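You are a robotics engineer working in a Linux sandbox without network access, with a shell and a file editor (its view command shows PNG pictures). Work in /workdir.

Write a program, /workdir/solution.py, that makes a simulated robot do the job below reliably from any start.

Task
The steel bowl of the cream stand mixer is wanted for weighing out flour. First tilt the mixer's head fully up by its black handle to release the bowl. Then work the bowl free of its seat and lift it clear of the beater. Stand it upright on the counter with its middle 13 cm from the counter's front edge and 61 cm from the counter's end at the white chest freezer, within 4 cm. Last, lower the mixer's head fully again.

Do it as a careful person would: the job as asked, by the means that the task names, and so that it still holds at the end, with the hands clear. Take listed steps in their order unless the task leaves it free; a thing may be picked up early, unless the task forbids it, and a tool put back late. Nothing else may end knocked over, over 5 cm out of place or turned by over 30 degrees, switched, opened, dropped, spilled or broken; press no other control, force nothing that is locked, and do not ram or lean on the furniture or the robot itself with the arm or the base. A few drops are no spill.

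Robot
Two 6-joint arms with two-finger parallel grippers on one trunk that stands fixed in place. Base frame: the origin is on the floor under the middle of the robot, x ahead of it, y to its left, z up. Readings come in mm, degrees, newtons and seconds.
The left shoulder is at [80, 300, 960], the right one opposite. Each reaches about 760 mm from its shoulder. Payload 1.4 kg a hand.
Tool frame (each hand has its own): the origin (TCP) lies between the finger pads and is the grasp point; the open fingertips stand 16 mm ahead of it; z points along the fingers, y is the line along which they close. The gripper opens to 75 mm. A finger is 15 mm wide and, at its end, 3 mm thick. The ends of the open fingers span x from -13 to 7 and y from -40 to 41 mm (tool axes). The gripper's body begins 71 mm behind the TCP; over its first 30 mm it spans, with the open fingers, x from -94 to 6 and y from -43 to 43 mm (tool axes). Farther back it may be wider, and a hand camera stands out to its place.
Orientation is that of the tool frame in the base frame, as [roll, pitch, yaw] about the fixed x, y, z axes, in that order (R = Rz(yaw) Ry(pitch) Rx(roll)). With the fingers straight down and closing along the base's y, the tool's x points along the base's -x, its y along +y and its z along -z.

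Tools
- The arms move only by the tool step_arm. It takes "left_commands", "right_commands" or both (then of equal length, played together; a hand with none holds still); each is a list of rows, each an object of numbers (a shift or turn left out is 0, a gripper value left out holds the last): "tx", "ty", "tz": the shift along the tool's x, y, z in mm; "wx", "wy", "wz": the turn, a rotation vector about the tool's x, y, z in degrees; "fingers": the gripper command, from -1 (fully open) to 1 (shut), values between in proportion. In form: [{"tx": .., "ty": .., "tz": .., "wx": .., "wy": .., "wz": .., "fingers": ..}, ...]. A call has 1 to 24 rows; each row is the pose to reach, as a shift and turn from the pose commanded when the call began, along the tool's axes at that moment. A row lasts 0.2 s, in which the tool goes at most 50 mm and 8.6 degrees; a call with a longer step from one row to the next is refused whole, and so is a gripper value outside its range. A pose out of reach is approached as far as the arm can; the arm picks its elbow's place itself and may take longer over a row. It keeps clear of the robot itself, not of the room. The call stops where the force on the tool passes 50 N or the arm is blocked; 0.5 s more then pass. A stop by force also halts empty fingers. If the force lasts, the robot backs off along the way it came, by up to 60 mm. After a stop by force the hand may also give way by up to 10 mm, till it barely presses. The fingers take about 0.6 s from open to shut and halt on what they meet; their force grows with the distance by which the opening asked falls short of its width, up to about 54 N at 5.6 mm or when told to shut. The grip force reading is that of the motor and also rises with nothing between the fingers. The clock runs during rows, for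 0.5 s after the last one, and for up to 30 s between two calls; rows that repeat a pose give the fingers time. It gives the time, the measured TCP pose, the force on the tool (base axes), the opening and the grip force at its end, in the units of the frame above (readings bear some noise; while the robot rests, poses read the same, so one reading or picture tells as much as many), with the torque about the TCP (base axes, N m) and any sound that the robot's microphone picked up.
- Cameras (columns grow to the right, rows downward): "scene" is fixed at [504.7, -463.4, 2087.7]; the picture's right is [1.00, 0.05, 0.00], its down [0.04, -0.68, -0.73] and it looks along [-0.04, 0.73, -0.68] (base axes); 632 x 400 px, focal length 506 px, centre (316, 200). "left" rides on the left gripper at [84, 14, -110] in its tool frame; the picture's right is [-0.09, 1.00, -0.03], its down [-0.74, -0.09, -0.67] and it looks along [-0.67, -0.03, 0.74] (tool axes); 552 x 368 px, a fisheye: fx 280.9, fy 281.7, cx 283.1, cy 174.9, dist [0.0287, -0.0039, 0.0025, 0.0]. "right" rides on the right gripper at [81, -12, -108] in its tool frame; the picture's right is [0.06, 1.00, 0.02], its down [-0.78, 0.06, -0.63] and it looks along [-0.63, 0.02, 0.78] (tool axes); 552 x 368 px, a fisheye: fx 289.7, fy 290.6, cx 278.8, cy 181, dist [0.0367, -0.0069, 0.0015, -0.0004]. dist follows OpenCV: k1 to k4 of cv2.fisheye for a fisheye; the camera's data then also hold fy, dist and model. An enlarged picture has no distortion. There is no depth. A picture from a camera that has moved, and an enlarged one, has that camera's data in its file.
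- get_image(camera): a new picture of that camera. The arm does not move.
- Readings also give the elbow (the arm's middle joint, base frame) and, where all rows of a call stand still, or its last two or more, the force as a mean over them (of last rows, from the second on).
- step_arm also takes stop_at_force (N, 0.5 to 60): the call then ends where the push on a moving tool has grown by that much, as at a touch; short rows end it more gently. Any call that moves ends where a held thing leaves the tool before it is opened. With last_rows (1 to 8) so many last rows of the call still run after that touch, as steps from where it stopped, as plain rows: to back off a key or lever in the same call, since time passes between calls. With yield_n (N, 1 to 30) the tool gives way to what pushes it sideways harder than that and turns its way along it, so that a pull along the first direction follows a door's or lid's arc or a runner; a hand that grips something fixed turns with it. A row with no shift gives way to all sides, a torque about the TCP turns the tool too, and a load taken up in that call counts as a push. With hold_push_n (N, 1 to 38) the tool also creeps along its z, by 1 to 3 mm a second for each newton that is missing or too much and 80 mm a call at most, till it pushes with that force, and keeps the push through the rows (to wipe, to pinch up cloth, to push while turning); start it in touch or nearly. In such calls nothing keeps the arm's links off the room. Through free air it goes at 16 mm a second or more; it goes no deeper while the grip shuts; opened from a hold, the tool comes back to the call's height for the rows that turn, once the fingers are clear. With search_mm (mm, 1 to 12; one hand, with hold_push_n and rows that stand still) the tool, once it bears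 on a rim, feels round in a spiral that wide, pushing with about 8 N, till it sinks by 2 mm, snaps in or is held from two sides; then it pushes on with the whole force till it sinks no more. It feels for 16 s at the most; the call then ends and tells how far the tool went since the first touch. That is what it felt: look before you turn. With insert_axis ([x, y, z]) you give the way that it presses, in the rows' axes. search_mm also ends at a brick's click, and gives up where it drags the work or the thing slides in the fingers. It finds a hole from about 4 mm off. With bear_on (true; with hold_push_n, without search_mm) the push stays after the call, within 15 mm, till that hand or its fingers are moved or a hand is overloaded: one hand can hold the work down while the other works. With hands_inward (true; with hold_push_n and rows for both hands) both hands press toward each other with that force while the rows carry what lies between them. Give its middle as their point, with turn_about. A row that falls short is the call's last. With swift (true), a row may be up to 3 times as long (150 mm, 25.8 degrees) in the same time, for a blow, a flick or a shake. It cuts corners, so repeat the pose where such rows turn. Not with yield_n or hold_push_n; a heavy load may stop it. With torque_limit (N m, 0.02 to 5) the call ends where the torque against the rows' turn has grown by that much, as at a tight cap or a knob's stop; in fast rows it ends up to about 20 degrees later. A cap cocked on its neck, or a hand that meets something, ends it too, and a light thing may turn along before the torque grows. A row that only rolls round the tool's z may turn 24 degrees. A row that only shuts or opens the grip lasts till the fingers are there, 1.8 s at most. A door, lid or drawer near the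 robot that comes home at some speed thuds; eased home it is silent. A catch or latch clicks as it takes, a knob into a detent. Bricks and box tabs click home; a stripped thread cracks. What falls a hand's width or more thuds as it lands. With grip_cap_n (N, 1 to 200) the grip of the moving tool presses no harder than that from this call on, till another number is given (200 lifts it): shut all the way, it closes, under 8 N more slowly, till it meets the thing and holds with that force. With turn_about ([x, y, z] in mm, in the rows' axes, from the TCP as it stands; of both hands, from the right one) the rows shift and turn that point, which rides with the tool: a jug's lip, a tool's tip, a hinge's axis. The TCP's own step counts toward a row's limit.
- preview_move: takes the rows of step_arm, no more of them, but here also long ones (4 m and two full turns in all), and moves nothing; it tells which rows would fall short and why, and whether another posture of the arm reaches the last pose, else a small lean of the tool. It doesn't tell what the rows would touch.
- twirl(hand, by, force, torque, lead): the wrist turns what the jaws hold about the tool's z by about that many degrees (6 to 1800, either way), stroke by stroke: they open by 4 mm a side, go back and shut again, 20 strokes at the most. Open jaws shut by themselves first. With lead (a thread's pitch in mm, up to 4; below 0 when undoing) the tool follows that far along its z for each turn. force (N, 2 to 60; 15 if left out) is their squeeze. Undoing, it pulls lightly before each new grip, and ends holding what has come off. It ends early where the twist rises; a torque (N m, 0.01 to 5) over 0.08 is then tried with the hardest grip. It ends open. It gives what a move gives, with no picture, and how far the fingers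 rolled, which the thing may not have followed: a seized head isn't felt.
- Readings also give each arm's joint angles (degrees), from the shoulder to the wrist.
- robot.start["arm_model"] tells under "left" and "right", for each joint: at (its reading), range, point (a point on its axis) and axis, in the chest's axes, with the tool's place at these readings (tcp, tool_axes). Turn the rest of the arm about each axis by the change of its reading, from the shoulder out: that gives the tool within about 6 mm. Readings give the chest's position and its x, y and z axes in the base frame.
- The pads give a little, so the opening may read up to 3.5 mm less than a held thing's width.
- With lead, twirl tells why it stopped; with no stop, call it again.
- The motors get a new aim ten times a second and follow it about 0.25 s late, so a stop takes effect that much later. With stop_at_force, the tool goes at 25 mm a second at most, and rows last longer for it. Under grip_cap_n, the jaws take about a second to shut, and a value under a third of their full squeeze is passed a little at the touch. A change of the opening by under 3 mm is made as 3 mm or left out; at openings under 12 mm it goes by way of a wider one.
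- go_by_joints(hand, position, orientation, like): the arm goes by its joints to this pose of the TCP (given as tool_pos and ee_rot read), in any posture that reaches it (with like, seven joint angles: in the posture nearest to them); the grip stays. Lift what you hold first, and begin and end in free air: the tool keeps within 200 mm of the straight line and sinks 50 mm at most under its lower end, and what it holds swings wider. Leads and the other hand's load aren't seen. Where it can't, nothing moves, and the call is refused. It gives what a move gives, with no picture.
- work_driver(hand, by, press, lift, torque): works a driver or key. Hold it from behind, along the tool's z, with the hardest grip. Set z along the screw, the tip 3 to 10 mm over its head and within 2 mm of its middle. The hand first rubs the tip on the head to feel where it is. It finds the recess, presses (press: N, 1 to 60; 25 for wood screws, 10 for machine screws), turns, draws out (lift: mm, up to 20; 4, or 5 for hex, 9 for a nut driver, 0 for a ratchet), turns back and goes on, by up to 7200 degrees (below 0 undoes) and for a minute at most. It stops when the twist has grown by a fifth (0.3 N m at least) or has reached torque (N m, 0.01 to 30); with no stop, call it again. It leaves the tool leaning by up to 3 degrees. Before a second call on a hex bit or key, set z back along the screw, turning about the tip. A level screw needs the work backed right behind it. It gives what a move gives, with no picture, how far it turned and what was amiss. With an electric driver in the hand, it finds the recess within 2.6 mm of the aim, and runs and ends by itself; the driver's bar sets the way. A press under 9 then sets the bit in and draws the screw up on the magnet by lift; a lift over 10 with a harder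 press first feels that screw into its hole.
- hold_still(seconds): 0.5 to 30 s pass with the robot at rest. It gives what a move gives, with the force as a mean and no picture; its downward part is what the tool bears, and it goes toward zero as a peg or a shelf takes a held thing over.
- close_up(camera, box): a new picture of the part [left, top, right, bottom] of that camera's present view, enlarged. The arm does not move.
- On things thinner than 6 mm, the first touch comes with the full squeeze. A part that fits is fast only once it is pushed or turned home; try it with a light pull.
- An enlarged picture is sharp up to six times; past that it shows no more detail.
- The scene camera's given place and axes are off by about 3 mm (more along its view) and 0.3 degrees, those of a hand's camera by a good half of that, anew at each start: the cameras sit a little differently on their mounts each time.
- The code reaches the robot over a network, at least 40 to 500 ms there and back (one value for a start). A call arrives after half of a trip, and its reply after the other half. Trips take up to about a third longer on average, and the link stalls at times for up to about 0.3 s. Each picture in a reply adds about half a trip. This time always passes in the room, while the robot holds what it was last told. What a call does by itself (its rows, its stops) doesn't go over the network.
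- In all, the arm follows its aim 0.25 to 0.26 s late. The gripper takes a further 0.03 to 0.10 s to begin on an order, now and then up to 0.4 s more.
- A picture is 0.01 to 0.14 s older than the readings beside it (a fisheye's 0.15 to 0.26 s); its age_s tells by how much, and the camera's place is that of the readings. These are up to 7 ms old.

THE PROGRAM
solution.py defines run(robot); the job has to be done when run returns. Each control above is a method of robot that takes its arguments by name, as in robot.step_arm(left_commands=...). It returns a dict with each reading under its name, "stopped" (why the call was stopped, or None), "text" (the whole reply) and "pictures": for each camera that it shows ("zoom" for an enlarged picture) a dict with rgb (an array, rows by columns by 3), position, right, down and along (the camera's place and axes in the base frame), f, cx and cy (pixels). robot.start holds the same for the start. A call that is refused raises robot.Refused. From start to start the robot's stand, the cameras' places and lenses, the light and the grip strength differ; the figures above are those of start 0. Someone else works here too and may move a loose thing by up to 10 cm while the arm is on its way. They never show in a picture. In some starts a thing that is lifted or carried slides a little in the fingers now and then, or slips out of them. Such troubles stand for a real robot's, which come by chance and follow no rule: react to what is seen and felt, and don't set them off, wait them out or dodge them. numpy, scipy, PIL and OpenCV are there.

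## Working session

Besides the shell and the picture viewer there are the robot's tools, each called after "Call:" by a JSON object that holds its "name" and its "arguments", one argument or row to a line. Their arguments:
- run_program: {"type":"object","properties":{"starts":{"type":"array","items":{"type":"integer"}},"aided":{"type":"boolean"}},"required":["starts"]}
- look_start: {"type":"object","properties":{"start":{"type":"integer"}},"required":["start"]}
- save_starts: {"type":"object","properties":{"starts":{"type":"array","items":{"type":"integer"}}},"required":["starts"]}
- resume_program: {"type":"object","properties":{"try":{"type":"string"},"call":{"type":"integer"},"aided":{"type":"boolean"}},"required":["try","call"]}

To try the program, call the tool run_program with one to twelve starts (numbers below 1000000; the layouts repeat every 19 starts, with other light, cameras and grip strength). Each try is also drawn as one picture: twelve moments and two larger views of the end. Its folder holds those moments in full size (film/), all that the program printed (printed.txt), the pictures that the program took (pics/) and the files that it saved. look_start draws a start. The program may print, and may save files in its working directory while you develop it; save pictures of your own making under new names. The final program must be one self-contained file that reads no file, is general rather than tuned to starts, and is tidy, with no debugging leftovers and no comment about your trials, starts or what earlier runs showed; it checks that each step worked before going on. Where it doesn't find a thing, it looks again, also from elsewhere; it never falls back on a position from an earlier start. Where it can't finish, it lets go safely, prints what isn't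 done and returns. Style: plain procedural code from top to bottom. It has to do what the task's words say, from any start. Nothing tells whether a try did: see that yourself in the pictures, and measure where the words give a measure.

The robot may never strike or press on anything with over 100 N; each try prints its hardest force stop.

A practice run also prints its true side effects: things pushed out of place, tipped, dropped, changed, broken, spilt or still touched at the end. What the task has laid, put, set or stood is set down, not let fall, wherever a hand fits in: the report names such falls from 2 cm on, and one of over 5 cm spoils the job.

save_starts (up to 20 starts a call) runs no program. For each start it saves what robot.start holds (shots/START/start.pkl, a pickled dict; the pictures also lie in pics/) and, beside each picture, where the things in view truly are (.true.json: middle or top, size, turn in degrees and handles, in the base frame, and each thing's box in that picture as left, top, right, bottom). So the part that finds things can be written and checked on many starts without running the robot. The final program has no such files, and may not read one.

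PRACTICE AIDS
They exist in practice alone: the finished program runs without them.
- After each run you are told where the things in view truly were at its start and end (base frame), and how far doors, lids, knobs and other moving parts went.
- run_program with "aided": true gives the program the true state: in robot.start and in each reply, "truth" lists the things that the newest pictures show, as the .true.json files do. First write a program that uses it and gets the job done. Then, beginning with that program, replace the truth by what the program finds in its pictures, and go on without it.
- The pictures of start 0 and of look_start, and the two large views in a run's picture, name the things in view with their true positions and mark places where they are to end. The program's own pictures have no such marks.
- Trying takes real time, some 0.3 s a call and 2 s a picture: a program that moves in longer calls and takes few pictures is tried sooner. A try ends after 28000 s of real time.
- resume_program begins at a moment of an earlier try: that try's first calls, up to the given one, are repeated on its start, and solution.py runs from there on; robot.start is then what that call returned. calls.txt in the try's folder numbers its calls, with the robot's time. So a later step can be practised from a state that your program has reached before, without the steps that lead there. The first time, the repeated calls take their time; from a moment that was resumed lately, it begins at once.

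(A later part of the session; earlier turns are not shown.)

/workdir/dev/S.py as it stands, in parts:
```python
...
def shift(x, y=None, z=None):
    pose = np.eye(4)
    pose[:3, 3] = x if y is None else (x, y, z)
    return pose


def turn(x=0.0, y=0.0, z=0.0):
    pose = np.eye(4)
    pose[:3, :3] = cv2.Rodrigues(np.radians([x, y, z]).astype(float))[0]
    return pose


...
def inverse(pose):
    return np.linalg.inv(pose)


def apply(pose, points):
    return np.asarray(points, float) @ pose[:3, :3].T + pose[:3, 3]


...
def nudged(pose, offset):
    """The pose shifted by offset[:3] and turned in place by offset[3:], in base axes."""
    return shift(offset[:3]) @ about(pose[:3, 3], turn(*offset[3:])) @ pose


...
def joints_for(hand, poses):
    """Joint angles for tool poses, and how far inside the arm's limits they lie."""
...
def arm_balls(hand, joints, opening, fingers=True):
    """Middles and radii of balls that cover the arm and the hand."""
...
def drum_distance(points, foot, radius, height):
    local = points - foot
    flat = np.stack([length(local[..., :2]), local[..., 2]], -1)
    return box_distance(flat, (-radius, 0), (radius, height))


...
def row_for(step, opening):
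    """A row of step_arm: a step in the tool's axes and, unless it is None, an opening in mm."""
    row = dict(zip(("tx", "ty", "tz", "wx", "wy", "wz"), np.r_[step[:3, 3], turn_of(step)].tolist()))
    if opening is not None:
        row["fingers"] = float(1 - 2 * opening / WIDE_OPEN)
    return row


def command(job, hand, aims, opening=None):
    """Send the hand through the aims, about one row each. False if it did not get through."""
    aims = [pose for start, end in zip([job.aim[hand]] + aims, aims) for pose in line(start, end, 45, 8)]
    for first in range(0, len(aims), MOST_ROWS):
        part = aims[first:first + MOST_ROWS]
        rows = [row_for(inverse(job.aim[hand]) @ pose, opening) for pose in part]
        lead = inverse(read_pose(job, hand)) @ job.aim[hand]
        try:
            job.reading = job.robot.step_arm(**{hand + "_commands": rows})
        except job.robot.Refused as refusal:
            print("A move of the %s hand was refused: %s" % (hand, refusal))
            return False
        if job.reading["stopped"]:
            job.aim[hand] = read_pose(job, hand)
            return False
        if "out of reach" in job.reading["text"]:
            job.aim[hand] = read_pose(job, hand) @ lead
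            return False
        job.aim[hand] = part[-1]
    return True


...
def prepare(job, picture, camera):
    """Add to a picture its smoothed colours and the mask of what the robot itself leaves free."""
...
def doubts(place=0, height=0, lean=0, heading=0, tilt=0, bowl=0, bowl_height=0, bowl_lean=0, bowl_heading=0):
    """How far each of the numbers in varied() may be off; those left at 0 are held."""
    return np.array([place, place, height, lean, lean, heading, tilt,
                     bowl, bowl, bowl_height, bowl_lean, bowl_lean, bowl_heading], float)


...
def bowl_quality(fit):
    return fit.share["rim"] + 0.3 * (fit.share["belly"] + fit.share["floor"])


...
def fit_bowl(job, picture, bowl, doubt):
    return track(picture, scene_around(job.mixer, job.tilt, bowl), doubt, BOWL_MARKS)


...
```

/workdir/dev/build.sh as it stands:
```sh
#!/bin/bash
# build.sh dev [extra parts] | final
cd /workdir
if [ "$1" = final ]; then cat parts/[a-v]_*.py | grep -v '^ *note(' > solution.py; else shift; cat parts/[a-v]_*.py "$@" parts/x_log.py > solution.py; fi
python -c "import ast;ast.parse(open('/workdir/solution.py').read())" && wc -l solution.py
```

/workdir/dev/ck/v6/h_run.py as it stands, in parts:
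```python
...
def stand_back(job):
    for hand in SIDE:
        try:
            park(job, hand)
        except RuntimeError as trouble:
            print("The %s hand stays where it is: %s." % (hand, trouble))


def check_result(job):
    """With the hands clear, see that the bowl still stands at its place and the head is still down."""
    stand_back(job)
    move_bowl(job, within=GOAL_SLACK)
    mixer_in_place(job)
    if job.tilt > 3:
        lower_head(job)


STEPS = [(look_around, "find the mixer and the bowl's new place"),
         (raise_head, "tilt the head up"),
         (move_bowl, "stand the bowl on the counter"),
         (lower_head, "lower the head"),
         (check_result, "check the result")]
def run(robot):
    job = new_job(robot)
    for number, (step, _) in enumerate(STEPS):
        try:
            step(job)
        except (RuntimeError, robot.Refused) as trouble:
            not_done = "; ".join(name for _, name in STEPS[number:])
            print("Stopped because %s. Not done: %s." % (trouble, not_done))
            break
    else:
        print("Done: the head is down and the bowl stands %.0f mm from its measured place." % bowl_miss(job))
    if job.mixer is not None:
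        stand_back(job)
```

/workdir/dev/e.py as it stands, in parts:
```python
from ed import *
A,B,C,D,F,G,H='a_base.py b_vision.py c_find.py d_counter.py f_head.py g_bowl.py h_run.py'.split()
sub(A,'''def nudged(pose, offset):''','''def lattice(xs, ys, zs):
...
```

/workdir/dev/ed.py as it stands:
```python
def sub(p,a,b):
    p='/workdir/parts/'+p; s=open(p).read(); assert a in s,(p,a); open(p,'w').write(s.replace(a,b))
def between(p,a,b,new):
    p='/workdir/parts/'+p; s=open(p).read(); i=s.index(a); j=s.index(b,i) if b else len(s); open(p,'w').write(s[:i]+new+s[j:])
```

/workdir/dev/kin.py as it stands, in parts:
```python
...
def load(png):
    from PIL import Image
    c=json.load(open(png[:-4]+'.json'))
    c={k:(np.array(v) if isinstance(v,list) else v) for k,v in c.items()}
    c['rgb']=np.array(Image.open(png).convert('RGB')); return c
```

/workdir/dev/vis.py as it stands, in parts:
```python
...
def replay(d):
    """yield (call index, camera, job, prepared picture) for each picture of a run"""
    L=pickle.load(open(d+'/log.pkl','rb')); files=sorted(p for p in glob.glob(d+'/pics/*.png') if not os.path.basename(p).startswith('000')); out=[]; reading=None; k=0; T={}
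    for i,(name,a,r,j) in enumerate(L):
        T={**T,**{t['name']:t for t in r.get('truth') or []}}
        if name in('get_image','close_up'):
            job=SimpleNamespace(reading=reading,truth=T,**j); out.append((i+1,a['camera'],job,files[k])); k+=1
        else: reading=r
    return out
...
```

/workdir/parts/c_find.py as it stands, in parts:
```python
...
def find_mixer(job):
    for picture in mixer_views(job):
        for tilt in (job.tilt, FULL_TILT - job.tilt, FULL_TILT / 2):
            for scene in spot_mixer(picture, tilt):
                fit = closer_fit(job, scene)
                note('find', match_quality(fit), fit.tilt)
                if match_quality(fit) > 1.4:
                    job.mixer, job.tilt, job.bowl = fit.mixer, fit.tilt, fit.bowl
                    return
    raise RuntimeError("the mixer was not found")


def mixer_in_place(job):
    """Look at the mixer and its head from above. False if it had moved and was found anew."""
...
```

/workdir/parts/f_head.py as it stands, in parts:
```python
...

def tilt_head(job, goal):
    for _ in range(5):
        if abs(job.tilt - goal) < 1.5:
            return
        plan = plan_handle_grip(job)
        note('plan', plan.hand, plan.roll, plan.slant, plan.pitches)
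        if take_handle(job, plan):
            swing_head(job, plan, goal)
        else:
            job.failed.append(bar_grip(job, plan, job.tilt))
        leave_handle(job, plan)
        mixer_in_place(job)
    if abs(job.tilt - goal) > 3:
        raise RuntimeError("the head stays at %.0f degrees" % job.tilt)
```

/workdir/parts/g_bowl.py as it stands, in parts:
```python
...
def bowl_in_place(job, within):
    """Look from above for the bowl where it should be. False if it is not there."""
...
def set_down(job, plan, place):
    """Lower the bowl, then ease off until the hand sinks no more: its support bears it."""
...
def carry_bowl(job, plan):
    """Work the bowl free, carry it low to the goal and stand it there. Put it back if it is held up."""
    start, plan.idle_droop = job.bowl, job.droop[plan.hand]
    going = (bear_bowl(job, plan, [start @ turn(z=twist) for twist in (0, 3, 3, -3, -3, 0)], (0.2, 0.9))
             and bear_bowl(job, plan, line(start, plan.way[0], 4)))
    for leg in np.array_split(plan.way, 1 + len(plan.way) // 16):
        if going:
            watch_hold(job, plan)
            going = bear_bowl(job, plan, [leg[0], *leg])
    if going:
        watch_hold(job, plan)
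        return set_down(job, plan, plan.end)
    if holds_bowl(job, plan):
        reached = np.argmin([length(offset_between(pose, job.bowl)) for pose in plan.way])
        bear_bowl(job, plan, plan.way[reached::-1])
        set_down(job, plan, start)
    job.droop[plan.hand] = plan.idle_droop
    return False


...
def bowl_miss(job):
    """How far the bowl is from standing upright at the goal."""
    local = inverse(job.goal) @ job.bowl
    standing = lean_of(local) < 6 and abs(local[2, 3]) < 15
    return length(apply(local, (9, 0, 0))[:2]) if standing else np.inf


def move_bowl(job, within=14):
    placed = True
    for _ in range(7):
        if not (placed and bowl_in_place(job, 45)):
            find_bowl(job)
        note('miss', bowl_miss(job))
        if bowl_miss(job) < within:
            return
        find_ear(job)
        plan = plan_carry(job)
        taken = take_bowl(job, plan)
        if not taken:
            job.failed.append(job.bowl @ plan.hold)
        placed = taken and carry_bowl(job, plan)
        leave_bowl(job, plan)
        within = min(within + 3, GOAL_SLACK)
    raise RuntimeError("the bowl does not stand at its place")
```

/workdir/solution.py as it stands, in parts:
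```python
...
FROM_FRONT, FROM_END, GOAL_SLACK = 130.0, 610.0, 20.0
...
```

Call:
{"name": "run_program", "arguments": {
  "starts": [107,12,13,18,10,8,19,16],
  "aided": true
}}

```text
start 107: the program ran to its end; ended at 245 s after 121 calls; force stops 0; side effects: none; picture: runs/027_start107/film.png
truly, at the start (base frame, mm): stand mixer head middle [627.0, 180.0, 1163.0], turned to -0.0 degrees (shut 0.0, open 50.0); mixer bowl middle [520.0, 164.0, 992.0], turned -91.0 degrees; pantry counter top [387.0, -285.0, 877.0], turned -91.0 degrees; stand mixer beater middle [546.0, 181.0, 1008.0], turned to 0.0 degrees (shut 0.0, open 180.0); flour drawer middle [496.0, 214.0, 741.0], slid to 28.1 (shut 0.0, open 407.0); stand mixer middle [616.0, 180.0, 989.0], turned -91.0 degrees; sponge middle [574.0, -260.0, 893.0]; floor cloth middle [467.0, -788.0, 878.0], its own corners [[315.0, -626.0, 878.0], [306.0, -929.0, 878.0], [610.0, -943.0, 878.0], [618.0, -641.0, 880.0]], 100% lying open; blender speed dial middle [579.0, -39.0, 962.0], turned to 0.0 degrees (shut 0.0, open 120.0); first twine drawer middle [508.0, -303.0, 716.0], slid to 0.0 (shut 0.0, open 407.0)
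truly, at the end (base frame, mm): stand mixer head middle [627.0, 180.0, 1163.0], turned to -0.0 degrees (shut 0.0, open 50.0); mixer bowl middle [425.0, -129.0, 952.0], turned -90.0 degrees; pantry counter top [387.0, -285.0, 877.0], turned -91.0 degrees; sponge middle [574.0, -260.0, 893.0]; stand mixer beater middle [546.0, 181.0, 1008.0], turned to 0.0 degrees (shut 0.0, open 180.0)
truly, parts that move: stand mixer head turns from 0 (shut) to 50 (open) degrees: -0 at the start, -0 to 50 on the way, -0 at the end; stand mixer beater turns from 0 (shut) to 180 (open) degrees: 0 at the start, 0 to 0 on the way, 0 at the end; flour drawer slides from 0 (shut) to 407 (open) mm: 28.1 at the start, 28.1 to 28.1 on the way, 28.1 at the end; blender speed dial turns from 0 (shut) to 120 (open) degrees: 0 at the start, 0 to 0 on the way, 0 at the end; first twine drawer slides from 0 (shut) to 407 (open) mm: 0 at the start, 0 to 0 on the way, 0 at the end; dill seed drawer slides from 0 (shut) to 139 (open) mm: 27.2 at the start, 27.2 to 27.2 on the way, 27.2 at the end; carrot seed drawer slides from 0 (shut) to 139 (open) mm: 25.4 at the start, 25.4 to 25.4 on the way, 25.4 at the end; zinnia seed drawer slides from 0 (shut) to 139 (open) mm: 27 at the start, 27 to 27 on the way, 27 at the end
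Done: the head is down and the bowl stands 5 mm from its measured place.

start 12: the program ran to its end; ended at 195 s after 113 calls; force stops 0; side effects: none; picture: runs/027_start12/film.png
truly, at the start (base frame, mm): stand mixer head middle [627.0, 180.0, 1163.0], turned to -0.0 degrees (shut 0.0, open 50.0); mixer bowl middle [520.0, 164.0, 992.0], turned -91.0 degrees; pantry counter top [387.0, -285.0, 877.0], turned -91.0 degrees; stand mixer beater middle [546.0, 181.0, 1008.0], turned to 0.0 degrees (shut 0.0, open 180.0); flour drawer middle [496.0, 214.0, 741.0], slid to 28.1 (shut 0.0, open 407.0); stand mixer middle [616.0, 180.0, 989.0], turned -91.0 degrees; sponge middle [574.0, -260.0, 893.0]; floor cloth middle [467.0, -788.0, 878.0], its own corners [[315.0, -626.0, 878.0], [306.0, -929.0, 878.0], [610.0, -943.0, 878.0], [618.0, -641.0, 880.0]], 100% lying open; blender speed dial middle [579.0, -39.0, 962.0], turned to 0.0 degrees (shut 0.0, open 120.0); first twine drawer middle [508.0, -303.0, 716.0], slid to 0.0 (shut 0.0, open 407.0)
truly, at the end (base frame, mm): stand mixer head middle [627.0, 180.0, 1163.0], turned to -0.0 degrees (shut 0.0, open 50.0); mixer bowl middle [428.0, -119.0, 952.0], turned -89.0 degrees; pantry counter top [387.0, -285.0, 877.0], turned -91.0 degrees; sponge middle [574.0, -260.0, 893.0]; floor cloth middle [467.0, -788.0, 878.0], its own corners [[315.0, -626.0, 878.0], [306.0, -929.0, 878.0], [610.0, -943.0, 878.0], [618.0, -641.0, 880.0]], 100% lying open; stand mixer beater middle [546.0, 181.0, 1008.0], turned to 0.0 degrees (shut 0.0, open 180.0); first twine drawer middle [508.0, -303.0, 716.0], slid to 0.0 (shut 0.0, open 407.0)
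truly, parts that move: stand mixer head turns from 0 (shut) to 50 (open) degrees: -0 at the start, -0 to 50 on the way, -0 at the end; stand mixer beater turns from 0 (shut) to 180 (open) degrees: 0 at the start, 0 to 0 on the way, 0 at the end; flour drawer slides from 0 (shut) to 407 (open) mm: 28.1 at the start, 28.1 to 28.1 on the way, 28.1 at the end; blender speed dial turns from 0 (shut) to 120 (open) degrees: 0 at the start, 0 to 0 on the way, 0 at the end; first twine drawer slides from 0 (shut) to 407 (open) mm: 0 at the start, 0 to 0 on the way, 0 at the end; stand mixer speed dial turns from 0 (shut) to 120 (open) degrees: 0 at the start, 0 to 0 on the way, 0 at the end; blender drive turns from 0 (shut) to 180 (open) degrees: -0 at the start, -0 to -0 on the way, -0 at the end; dill seed drawer slides from 0 (shut) to 139 (open) mm: 27.2 at the start, 27.2 to 27.2 on the way, 27.2 at the end
Done: the head is down and the bowl stands 1 mm from its measured place.

start 13: the program ran to its end; ended at 197 s after 111 calls; force stops 0; side effects: none; picture: runs/027_start13/film.png
truly, at the start (base frame, mm): 
truly, at the end (base frame, mm): stand mixer head middle [418.0, 728.0, 1172.0], turned to 0.0 degrees (shut 0.0, open 50.0); mixer bowl middle [492.0, 373.0, 962.0], turned -45.0 degrees; pantry counter top [584.0, 232.0, 887.0], turned -45.0 degrees; blender speed dial middle [542.0, 541.0, 971.0], turned to 0.0 degrees (shut 0.0, open 120.0)
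truly, parts that move: stand mixer head turns from 0 (shut) to 50 (open) degrees: -0 at the start, -0 to 50 on the way, 0 at the end; blender speed dial turns from 0 (shut) to 120 (open) degrees: 0 at the start, 0 to 0 on the way, 0 at the end; stand mixer beater turns from 0 (shut) to 180 (open) degrees: 0 at the start, 0 to 0 on the way, 0 at the end; blender drive turns from 0 (shut) to 180 (open) degrees: -0 at the start, -0 to -0 on the way, -0 at the end; flour drawer slides from 0 (shut) to 407 (open) mm: 37 at the start, 37 to 37 on the way, 37 at the end; stand mixer speed dial turns from 0 (shut) to 120 (open) degrees: 0 at the start, 0 to 0 on the way, 0 at the end; first twine drawer slides from 0 (shut) to 407 (open) mm: 73.4 at the start, 73.4 to 73.4 on the way, 73.4 at the end
Done: the head is down and the bowl stands 2 mm from its measured place.

start 18: the program ran to its end; ended at 230 s after 126 calls; force stops 0; side effects: none; picture: runs/027_start18/film.png
truly, at the start (base frame, mm): stand mixer head middle [653.0, -118.0, 1162.0], turned to -0.0 degrees (shut 0.0, open 50.0); mixer bowl middle [548.0, -131.0, 992.0], turned -93.0 degrees; pantry counter top [372.0, -560.0, 877.0], turned -96.0 degrees; sponge middle [593.0, -555.0, 893.0]; first twine drawer middle [491.0, -589.0, 716.0], slid to 0.0 (shut 0.0, open 407.0)
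truly, at the end (base frame, mm): stand mixer head middle [653.0, -118.0, 1162.0], turned to -0.0 degrees (shut 0.0, open 50.0); mixer bowl middle [429.0, -392.0, 952.0], turned -88.0 degrees; pantry counter top [372.0, -560.0, 877.0], turned -96.0 degrees; blender speed dial middle [585.0, -332.0, 961.0], turned to 0.0 degrees (shut 0.0, open 120.0); sponge middle [593.0, -555.0, 893.0]
truly, parts that move: stand mixer head turns from 0 (shut) to 50 (open) degrees: -0 at the start, -0 to 50 on the way, -0 at the end; first twine drawer slides from 0 (shut) to 407 (open) mm: 0 at the start, 0 to 0 on the way, 0 at the end; stand mixer beater turns from 0 (shut) to 180 (open) degrees: 0 at the start, 0 to 0 on the way, 0 at the end; blender speed dial turns from 0 (shut) to 120 (open) degrees: 0 at the start, 0 to 0 on the way, 0 at the end; zinnia seed drawer slides from 0 (shut) to 139 (open) mm: 27.3 at the start, 27.3 to 27.3 on the way, 27.3 at the end; dill seed drawer slides from 0 (shut) to 139 (open) mm: 0 at the start, 0 to 0 on the way, 0 at the end; carrot seed drawer slides from 0 (shut) to 139 (open) mm: 0 at the start, 0 to 0 on the way, 0 at the end; stand mixer speed dial turns from 0 (shut) to 120 (open) degrees: 0 at the start, 0 to 0 on the way, 0 at the end
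Done: the head is down and the bowl stands 4 mm from its measured place.

start 10: the program ran to its end; ended at 207 s after 116 calls; force stops 0; side effects: none; picture: runs/027_start10/film.png
truly, at the start (base frame, mm): stand mixer head middle [633.0, -518.0, 1174.0], turned to -0.0 degrees (shut 0.0, open 50.0); mixer bowl middle [538.0, -463.0, 1004.0], turned -135.0 degrees; flour drawer middle [519.0, -371.0, 752.0], slid to 79.9 (shut 0.0, open 407.0); stand mixer beater middle [573.0, -464.0, 1020.0], turned to 0.0 degrees (shut 0.0, open 180.0); blender speed dial middle [452.0, -651.0, 973.0], turned to 0.0 degrees (shut 0.0, open 120.0); stand mixer middle [625.0, -511.0, 1000.0], turned -132.0 degrees
truly, at the end (base frame, mm): stand mixer head middle [633.0, -518.0, 1174.0], turned to -0.0 degrees (shut 0.0, open 50.0); mixer bowl middle [280.0, -610.0, 963.0], turned -144.0 degrees; stand mixer beater middle [573.0, -464.0, 1020.0], turned to 0.0 degrees (shut 0.0, open 180.0); blender speed dial middle [452.0, -651.0, 973.0], turned to 0.0 degrees (shut 0.0, open 120.0); flour drawer middle [519.0, -371.0, 752.0], slid to 79.9 (shut 0.0, open 407.0)
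truly, parts that move: stand mixer head turns from 0 (shut) to 50 (open) degrees: -0 at the start, -0 to 50 on the way, -0 at the end; flour drawer slides from 0 (shut) to 407 (open) mm: 79.9 at the start, 79.9 to 79.9 on the way, 79.9 at the end; stand mixer beater turns from 0 (shut) to 180 (open) degrees: 0 at the start, 0 to 0 on the way, 0 at the end; blender speed dial turns from 0 (shut) to 120 (open) degrees: 0 at the start, 0 to 0 on the way, 0 at the end; stand mixer speed dial turns from 0 (shut) to 120 (open) degrees: 0 at the start, 0 to 0 on the way, 0 at the end; blender drive turns from 0 (shut) to 180 (open) degrees: -0 at the start, -0 to -0 on the way, -0 at the end
Done: the head is down and the bowl stands 4 mm from its measured place.

start 8: the program ran to its end; ended at 248 s after 121 calls; force stops 0; side effects: none; picture: runs/027_start8/film.png
truly, at the start (base frame, mm): stand mixer head middle [662.0, 137.0, 1163.0], turned to -0.0 degrees (shut 0.0, open 50.0); mixer bowl middle [559.0, 102.0, 993.0], turned -88.0 degrees; pantry counter top [489.0, -357.0, 877.0], turned -83.0 degrees; flour drawer middle [555.0, 156.0, 741.0], slid to 0.0 (shut 0.0, open 407.0); stand mixer beater middle [582.0, 127.0, 1009.0], turned to 0.0 degrees (shut 0.0, open 180.0); first twine drawer middle [612.0, -358.0, 717.0], slid to 0.0 (shut 0.0, open 407.0); sponge middle [670.0, -274.0, 894.0]; blender speed dial middle [645.0, -87.0, 962.0], turned to 0.0 degrees (shut 0.0, open 120.0); stand mixer middle [651.0, 136.0, 989.0], turned -83.0 degrees; lid middle [488.0, 61.0, 522.0], turned -71.0 degrees
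truly, at the end (base frame, mm): stand mixer head middle [662.0, 137.0, 1163.0], turned to -0.0 degrees (shut 0.0, open 50.0); mixer bowl middle [503.0, -180.0, 952.0], turned -100.0 degrees; pantry counter top [489.0, -357.0, 877.0], turned -83.0 degrees
truly, parts that move: stand mixer head turns from 0 (shut) to 50 (open) degrees: -0 at the start, -0 to 50 on the way, -0 at the end; flour drawer slides from 0 (shut) to 407 (open) mm: 0 at the start, 0 to 0 on the way, 0 at the end; stand mixer beater turns from 0 (shut) to 180 (open) degrees: 0 at the start, 0 to 0 on the way, 0 at the end; first twine drawer slides from 0 (shut) to 407 (open) mm: 0 at the start, 0 to 0 on the way, 0 at the end; blender speed dial turns from 0 (shut) to 120 (open) degrees: 0 at the start, 0 to 0 on the way, 0 at the end; stand mixer speed dial turns from 0 (shut) to 120 (open) degrees: 0 at the start, 0 to 0 on the way, 0 at the end; blender drive turns from 0 (shut) to 180 (open) degrees: -0 at the start, -0 to -0 on the way, -0 at the end
Done: the head is down and the bowl stands 5 mm from its measured place.

start 19: the program ran to its end; ended at 234 s after 112 calls; force stops 0; side effects: none; picture: runs/027_start19/film.png
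truly, at the start (base frame, mm): stand mixer head middle [607.0, 562.0, 1168.0], turned to -0.0 degrees (shut 0.0, open 50.0); mixer bowl middle [538.0, 478.0, 998.0], turned -50.0 degrees; pantry counter top [751.0, 58.0, 882.0], turned -48.0 degrees; flour drawer middle [509.0, 515.0, 746.0], slid to 0.0 (shut 0.0, open 407.0); stand mixer beater middle [547.0, 507.0, 1014.0], turned to 0.0 degrees (shut 0.0, open 180.0); blender speed dial middle [722.0, 369.0, 967.0], turned to 0.0 degrees (shut 0.0, open 120.0); stand mixer middle [599.0, 554.0, 994.0], turned -48.0 degrees
truly, at the end (base frame, mm): stand mixer head middle [607.0, 562.0, 1168.0], turned to -0.0 degrees (shut 0.0, open 50.0); mixer bowl middle [667.0, 211.0, 957.0], turned -51.0 degrees; stand mixer beater middle [547.0, 507.0, 1014.0], turned to 0.0 degrees (shut 0.0, open 180.0)
truly, parts that move: stand mixer head turns from 0 (shut) to 50 (open) degrees: -0 at the start, -0 to 50 on the way, -0 at the end; flour drawer slides from 0 (shut) to 407 (open) mm: 0 at the start, 0 to 0 on the way, 0 at the end; stand mixer beater turns from 0 (shut) to 180 (open) degrees: 0 at the start, 0 to 0 on the way, 0 at the end; blender speed dial turns from 0 (shut) to 120 (open) degrees: 0 at the start, 0 to 0 on the way, 0 at the end; blender drive turns from 0 (shut) to 180 (open) degrees: -0 at the start, -0 to -0 on the way, -0 at the end; stand mixer speed dial turns from 0 (shut) to 120 (open) degrees: 0 at the start, 0 to 0 on the way, 0 at the end; first twine drawer slides from 0 (shut) to 407 (open) mm: 0 at the start, 0 to 0 on the way, 0 at the end; dill seed drawer slides from 0 (shut) to 139 (open) mm: 0 at the start, 0 to 0 on the way, 0 at the end
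Done: the head is down and the bowl stands 4 mm from its measured place.

start 16: the program ran to its end; ended at 218 s after 116 calls; force stops 0; side effects: none; picture: runs/027_start16/film.png
truly, at the start (base frame, mm): stand mixer head middle [606.0, -544.0, 1175.0], turned to -0.0 degrees (shut 0.0, open 50.0); mixer bowl middle [508.0, -492.0, 1005.0], turned -131.0 degrees; flour drawer middle [550.0, -451.0, 753.0], slid to 0.0 (shut 0.0, open 407.0); stand mixer beater middle [546.0, -490.0, 1020.0], turned to 0.0 degrees (shut 0.0, open 180.0); blender speed dial middle [426.0, -677.0, 974.0], turned to 0.0 degrees (shut 0.0, open 120.0); stand mixer middle [598.0, -537.0, 1001.0], turned -132.0 degrees
truly, at the end (base frame, mm): stand mixer head middle [606.0, -544.0, 1175.0], turned to -0.0 degrees (shut 0.0, open 50.0); mixer bowl middle [252.0, -636.0, 964.0], turned -145.0 degrees; stand mixer beater middle [546.0, -490.0, 1020.0], turned to 0.0 degrees (shut 0.0, open 180.0); blender speed dial middle [426.0, -677.0, 974.0], turned to 0.0 degrees (shut 0.0, open 120.0); flour drawer middle [550.0, -451.0, 753.0], slid to 0.0 (shut 0.0, open 407.0)
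truly, parts that move: stand mixer head turns from 0 (shut) to 50 (open) degrees: -0 at the start, -0 to 50 on the way, -0 at the end; flour drawer slides from 0 (shut) to 407 (open) mm: 0 at the start, 0 to 0 on the way, 0 at the end; stand mixer beater turns from 0 (shut) to 180 (open) degrees: 0 at the start, 0 to 0 on the way, 0 at the end; blender speed dial turns from 0 (shut) to 120 (open) degrees: 0 at the start, 0 to 0 on the way, 0 at the end; stand mixer speed dial turns from 0 (shut) to 120 (open) degrees: 0 at the start, 0 to 0 on the way, 0 at the end; blender drive turns from 0 (shut) to 180 (open) degrees: -0 at the start, -0 to -0 on the way, -0 at the end; first twine drawer slides from 0 (shut) to 407 (open) mm: 0 at the start, 0 to 0 on the way, 0 at the end; dill seed drawer slides from 0 (shut) to 139 (open) mm: 27.5 at the start, 27.5 to 27.5 on the way, 27.5 at the end
Done: the head is down and the bowl stands 1 mm from its measured place.
```

```bash
cd /workdir/dev; mkdir -p ck/v7; cp ../parts/*.py ck/v7/; python rs.py 027 | sed 's/goal \[\[.*\]\] //' | cut -c1-150; cat > t48.py <<'E'
from vis import *
d='/workdir/runs/026_start109'; n,cam,job,f=replay(d)[-2]
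for k in (88,93,95,129,134):
    p=prepare(job,kin.load(f'/workdir/runs/025_start109/pics/{k:03d}_zoom.png'),'none')
    ft=max((fit_bowl(job,p,job.bowl@shift(x,0,0),doubts(bowl=15,bowl_height=1,bowl_lean=1)) for x in (0,-60)),key=bowl_quality)
    print(k,'%.2f'%bowl_quality(ft),(inverse(job.mixer)@ft.bowl)[:2,3])
L=pickle.load(open(d+'/log.pkl','rb'))
for i in range(len(L)-7,len(L)):
    n,k,r,j=L[i]
    if n=='step_arm':
        job=SimpleNamespace(reading=r,**j); h=[a for a in k if 'commands' in a][0].split('_')[0]
        P=[nudged(job.aim[h]@shift(w['tx'],w['ty'],w['tz'])@turn(w['wx'],w['wy'],w['wz']),-job.error[h]) for w in k[h+'_commands']]
        m,rad=arm_balls(h,joints_for(h,P)[0],40)
        print(i+1,h,'gap to bowl %.0f'%(drum_distance(apply(inverse(job.bowl),m),(0,0,0),104,150)-rad).min(),'tcp',apply(inverse(job.mixer),P[0][:3,3]),apply(inverse(job.mixer),P[-1][:3,3]))
E
python t48.py
```

```text
8 true miss 7/22 mixmove 1 btilt 3 q 1.9 finds 1 plans 2/1 shut 10.7 6.7 10.7 push 18.9 bq 1.11 miss inf 3.9 4.4 4.8 []
10 true miss 11/15 mixmove 0 btilt 3 q 2.1 finds 1 plans 2/1 shut 10.9 4.9 10.7 push 16.1 bq 1.36 miss inf 4.2 4.0 4.0 []
12 true miss 4/17 mixmove 0 btilt 2 q 2.69 finds 1 plans 2/1 shut 10.8 7.6 10.8 push 16.3 bq 1.22 miss inf 2.49 1.82 1.41 []
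13 true miss 9/17 mixmove 0 btilt 1 q 2.49 finds 1 plans 2/1 shut 10.8 5.5 10.8 push 16.2 bq 1.3 miss inf 2.12 1.92 1.63 []
16 true miss 12/15 mixmove 0 btilt 2 q 1.94 finds 1 plans 2/1 shut 10.7 7.0 10.7 push 15.1 bq 1.3 miss inf 0.86 0.27 0.73 []
18 true miss 5/23 mixmove 0 btilt 3 q 2.41 finds 1 plans 2/1 shut 10.8 6.4 10.8 push 16.2 bq 1.16 miss inf 3.8 3.9 3.9 []
19 true miss 1/18 mixmove 0 btilt 1 q 2.37 finds 1 plans 2/1 shut 10.9 7.0 10.9 push 14.2 bq 1.09 miss inf 2.42 3.7 3.9 []
107 true miss 13/9 mixmove 0 btilt 3 q 2.0 finds 1 plans 2/1 shut 10.9 7.7 10.8 push 14.6 bq 1.1 miss inf 5.8 5.4 5.0 []
88 1.07 [ 289.7 -180.9]
93 1.26 [ 289.9 -181.2]
95 1.28 [ 289.7 -181.6]
129 1.00 [ 288.9 -182. ]
134 1.30 [ 228.5 -195. ]
104 left gap to bowl 146 tcp [  -5.  -187.   287.7] [  -4.3 -247.9  284.2]
106 left gap to bowl 87 tcp [  -4.5 -247.3  285.7] [  87.  -231.3  201. ]
107 left gap to bowl 65 tcp [  96.5 -230.3  205.7] [ 306.  -303.   290.8]
108 left gap to bowl 70 tcp [ 309.  -308.4  280. ] [ 289.7 -447.8  139.3]
```

```bash
cd /workdir/dev; python - <<'E'
from ed import *
between('h_run.py','def check_result(','STEPS =','''def check_result(job):
    """With the hands clear, see that the bowl still stands at its place and the head is still down."""
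    for _ in range(4):
        stand_back(job)
        mixer_in_place(job)
        if bowl_in_place(job, 45) and bowl_miss(job) < GOAL_SLACK and job.tilt < 2:
            return
        move_bowl(job)
        tilt_head(job, 0.0)
    raise RuntimeError("the bowl or the head does not stay at its place")


''')
between('h_run.py','''            break
    else:''',None,'''            if job.mixer is not None:
                stand_back(job)
            return
    print("Done: the head is down and the bowl stands %.0f mm from its measured place." % bowl_miss(job))
''')
sub('c_find.py','''                    job.mixer, job.tilt, job.bowl = fit.mixer, fit.tilt, fit.bowl
''','''                    job.mixer, job.tilt = fit.mixer, fit.tilt
                    if job.bowl is None or fit.share["rim"] > 0.6:
                        job.bowl = fit.bowl
''')
sub('g_bowl.py','''        set_down(job, plan, start)
''','''        set_down(job, plan, start)
    else:
        print("The bowl slipped out of the fingers.")
''')
sub('g_bowl.py','''def move_bowl(job, within=14):
''','''def move_bowl(job, within=14):
    """Bring the bowl to the goal from wherever it is, until it is seen standing there."""
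''')
sub('f_head.py','''def tilt_head(job, goal):
''','''def tilt_head(job, goal):
    """Tilt the head by its handle, until it is seen at the goal with the hand off it."""
''')
E
./build.sh final; mkdir -p ck/v8; cp ../parts/*.py ck/v8/; cp ../solution.py ck/v8/solution_final.txt; awk 'length($0)>110 {print NR": "$0}' ../solution.py; python - <<'E'
import ast,re
s=open('/workdir/solution.py').read(); t=ast.parse(s)
top=[n.name for n in t.body if isinstance(n,ast.FunctionDef)]+[x.id for n in t.body if isinstance(n,ast.Assign) for tg in n.targets for x in ast.walk(tg) if isinstance(x,ast.Name)]
print('unused',[n for n in top if len(re.findall(r'\b'+n+r'\b',s))<2])
for f in t.body:
    if isinstance(f,ast.FunctionDef):
        st={x.id for x in ast.walk(f) if isinstance(x,ast.Name) and isinstance(x.ctx,ast.Store)}|{a.arg for a in f.args.args}
        ld={x.id for x in ast.walk(f) if isinstance(x,ast.Name) and isinstance(x.ctx,ast.Load)}
        import builtins
        if st-ld-{'_'}: print(f.name,'unused',st-ld)
        u=ld-st-set(top)-set(dir(builtins))-{'np','cv2','itertools','SimpleNamespace','Rotation','ConvexHull'}-{a.arg for x in ast.walk(f) if isinstance(x,ast.Lambda) for a in x.args.args}
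        if u: print(f.name,'undefined',u)
print('triple blanks',s.count('\n\n\n\n'), re.findall(r'[^\n]\n\n# ---[^\n]*',s))
E
```

```text
1387 solution.py
unused ['run']
command undefined {'refusal'}
stand_back undefined {'trouble'}
run undefined {'trouble'}
triple blanks 0 [')\n\n# ---------------------------------------------------------------- what the mixer looks like', ')\n\n# ---------------------------------------------------------------- finding the mixer', "t\n\n# ---------------------------------------------------------------- the counter's edges"]
```

```bash
cd /workdir; for f in b_vision c_find d_counter; do sed -i '1i\\' parts/$f.py; done; dev/build.sh final; cp parts/*.py dev/ck/v8/; cp solution.py dev/ck/v8/solution_final.txt; grep -n -B3 '^# ---' solution.py | grep -c -- '-$'; tail -42 solution.py
```

```text
1390 solution.py
32
    tilt_head(job, 0.0)


def stand_back(job):
    for hand in SIDE:
        try:
            park(job, hand)
        except RuntimeError as trouble:
            print("The %s hand stays where it is: %s." % (hand, trouble))


def check_result(job):
    """With the hands clear, see that the bowl still stands at its place and the head is still down."""
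    for _ in range(4):
        stand_back(job)
        mixer_in_place(job)
        if bowl_in_place(job, 45) and bowl_miss(job) < GOAL_SLACK and job.tilt < 2:
            return
        move_bowl(job)
        tilt_head(job, 0.0)
    raise RuntimeError("the bowl or the head does not stay at its place")


STEPS = [(look_around, "find the mixer and the bowl's new place"),
         (raise_head, "tilt the head up"),
         (move_bowl, "stand the bowl on the counter"),
         (lower_head, "lower the head"),
         (check_result, "check the result")]


def run(robot):
    job = new_job(robot)
    for number, (step, _) in enumerate(STEPS):
        try:
            step(job)
        except (RuntimeError, robot.Refused) as trouble:
            not_done = "; ".join(name for _, name in STEPS[number:])
            print("Stopped because %s. Not done: %s." % (trouble, not_done))
            if job.mixer is not None:
                stand_back(job)
            return
    print("Done: the head is down and the bowl stands %.0f mm from its measured place." % bowl_miss(job))
```

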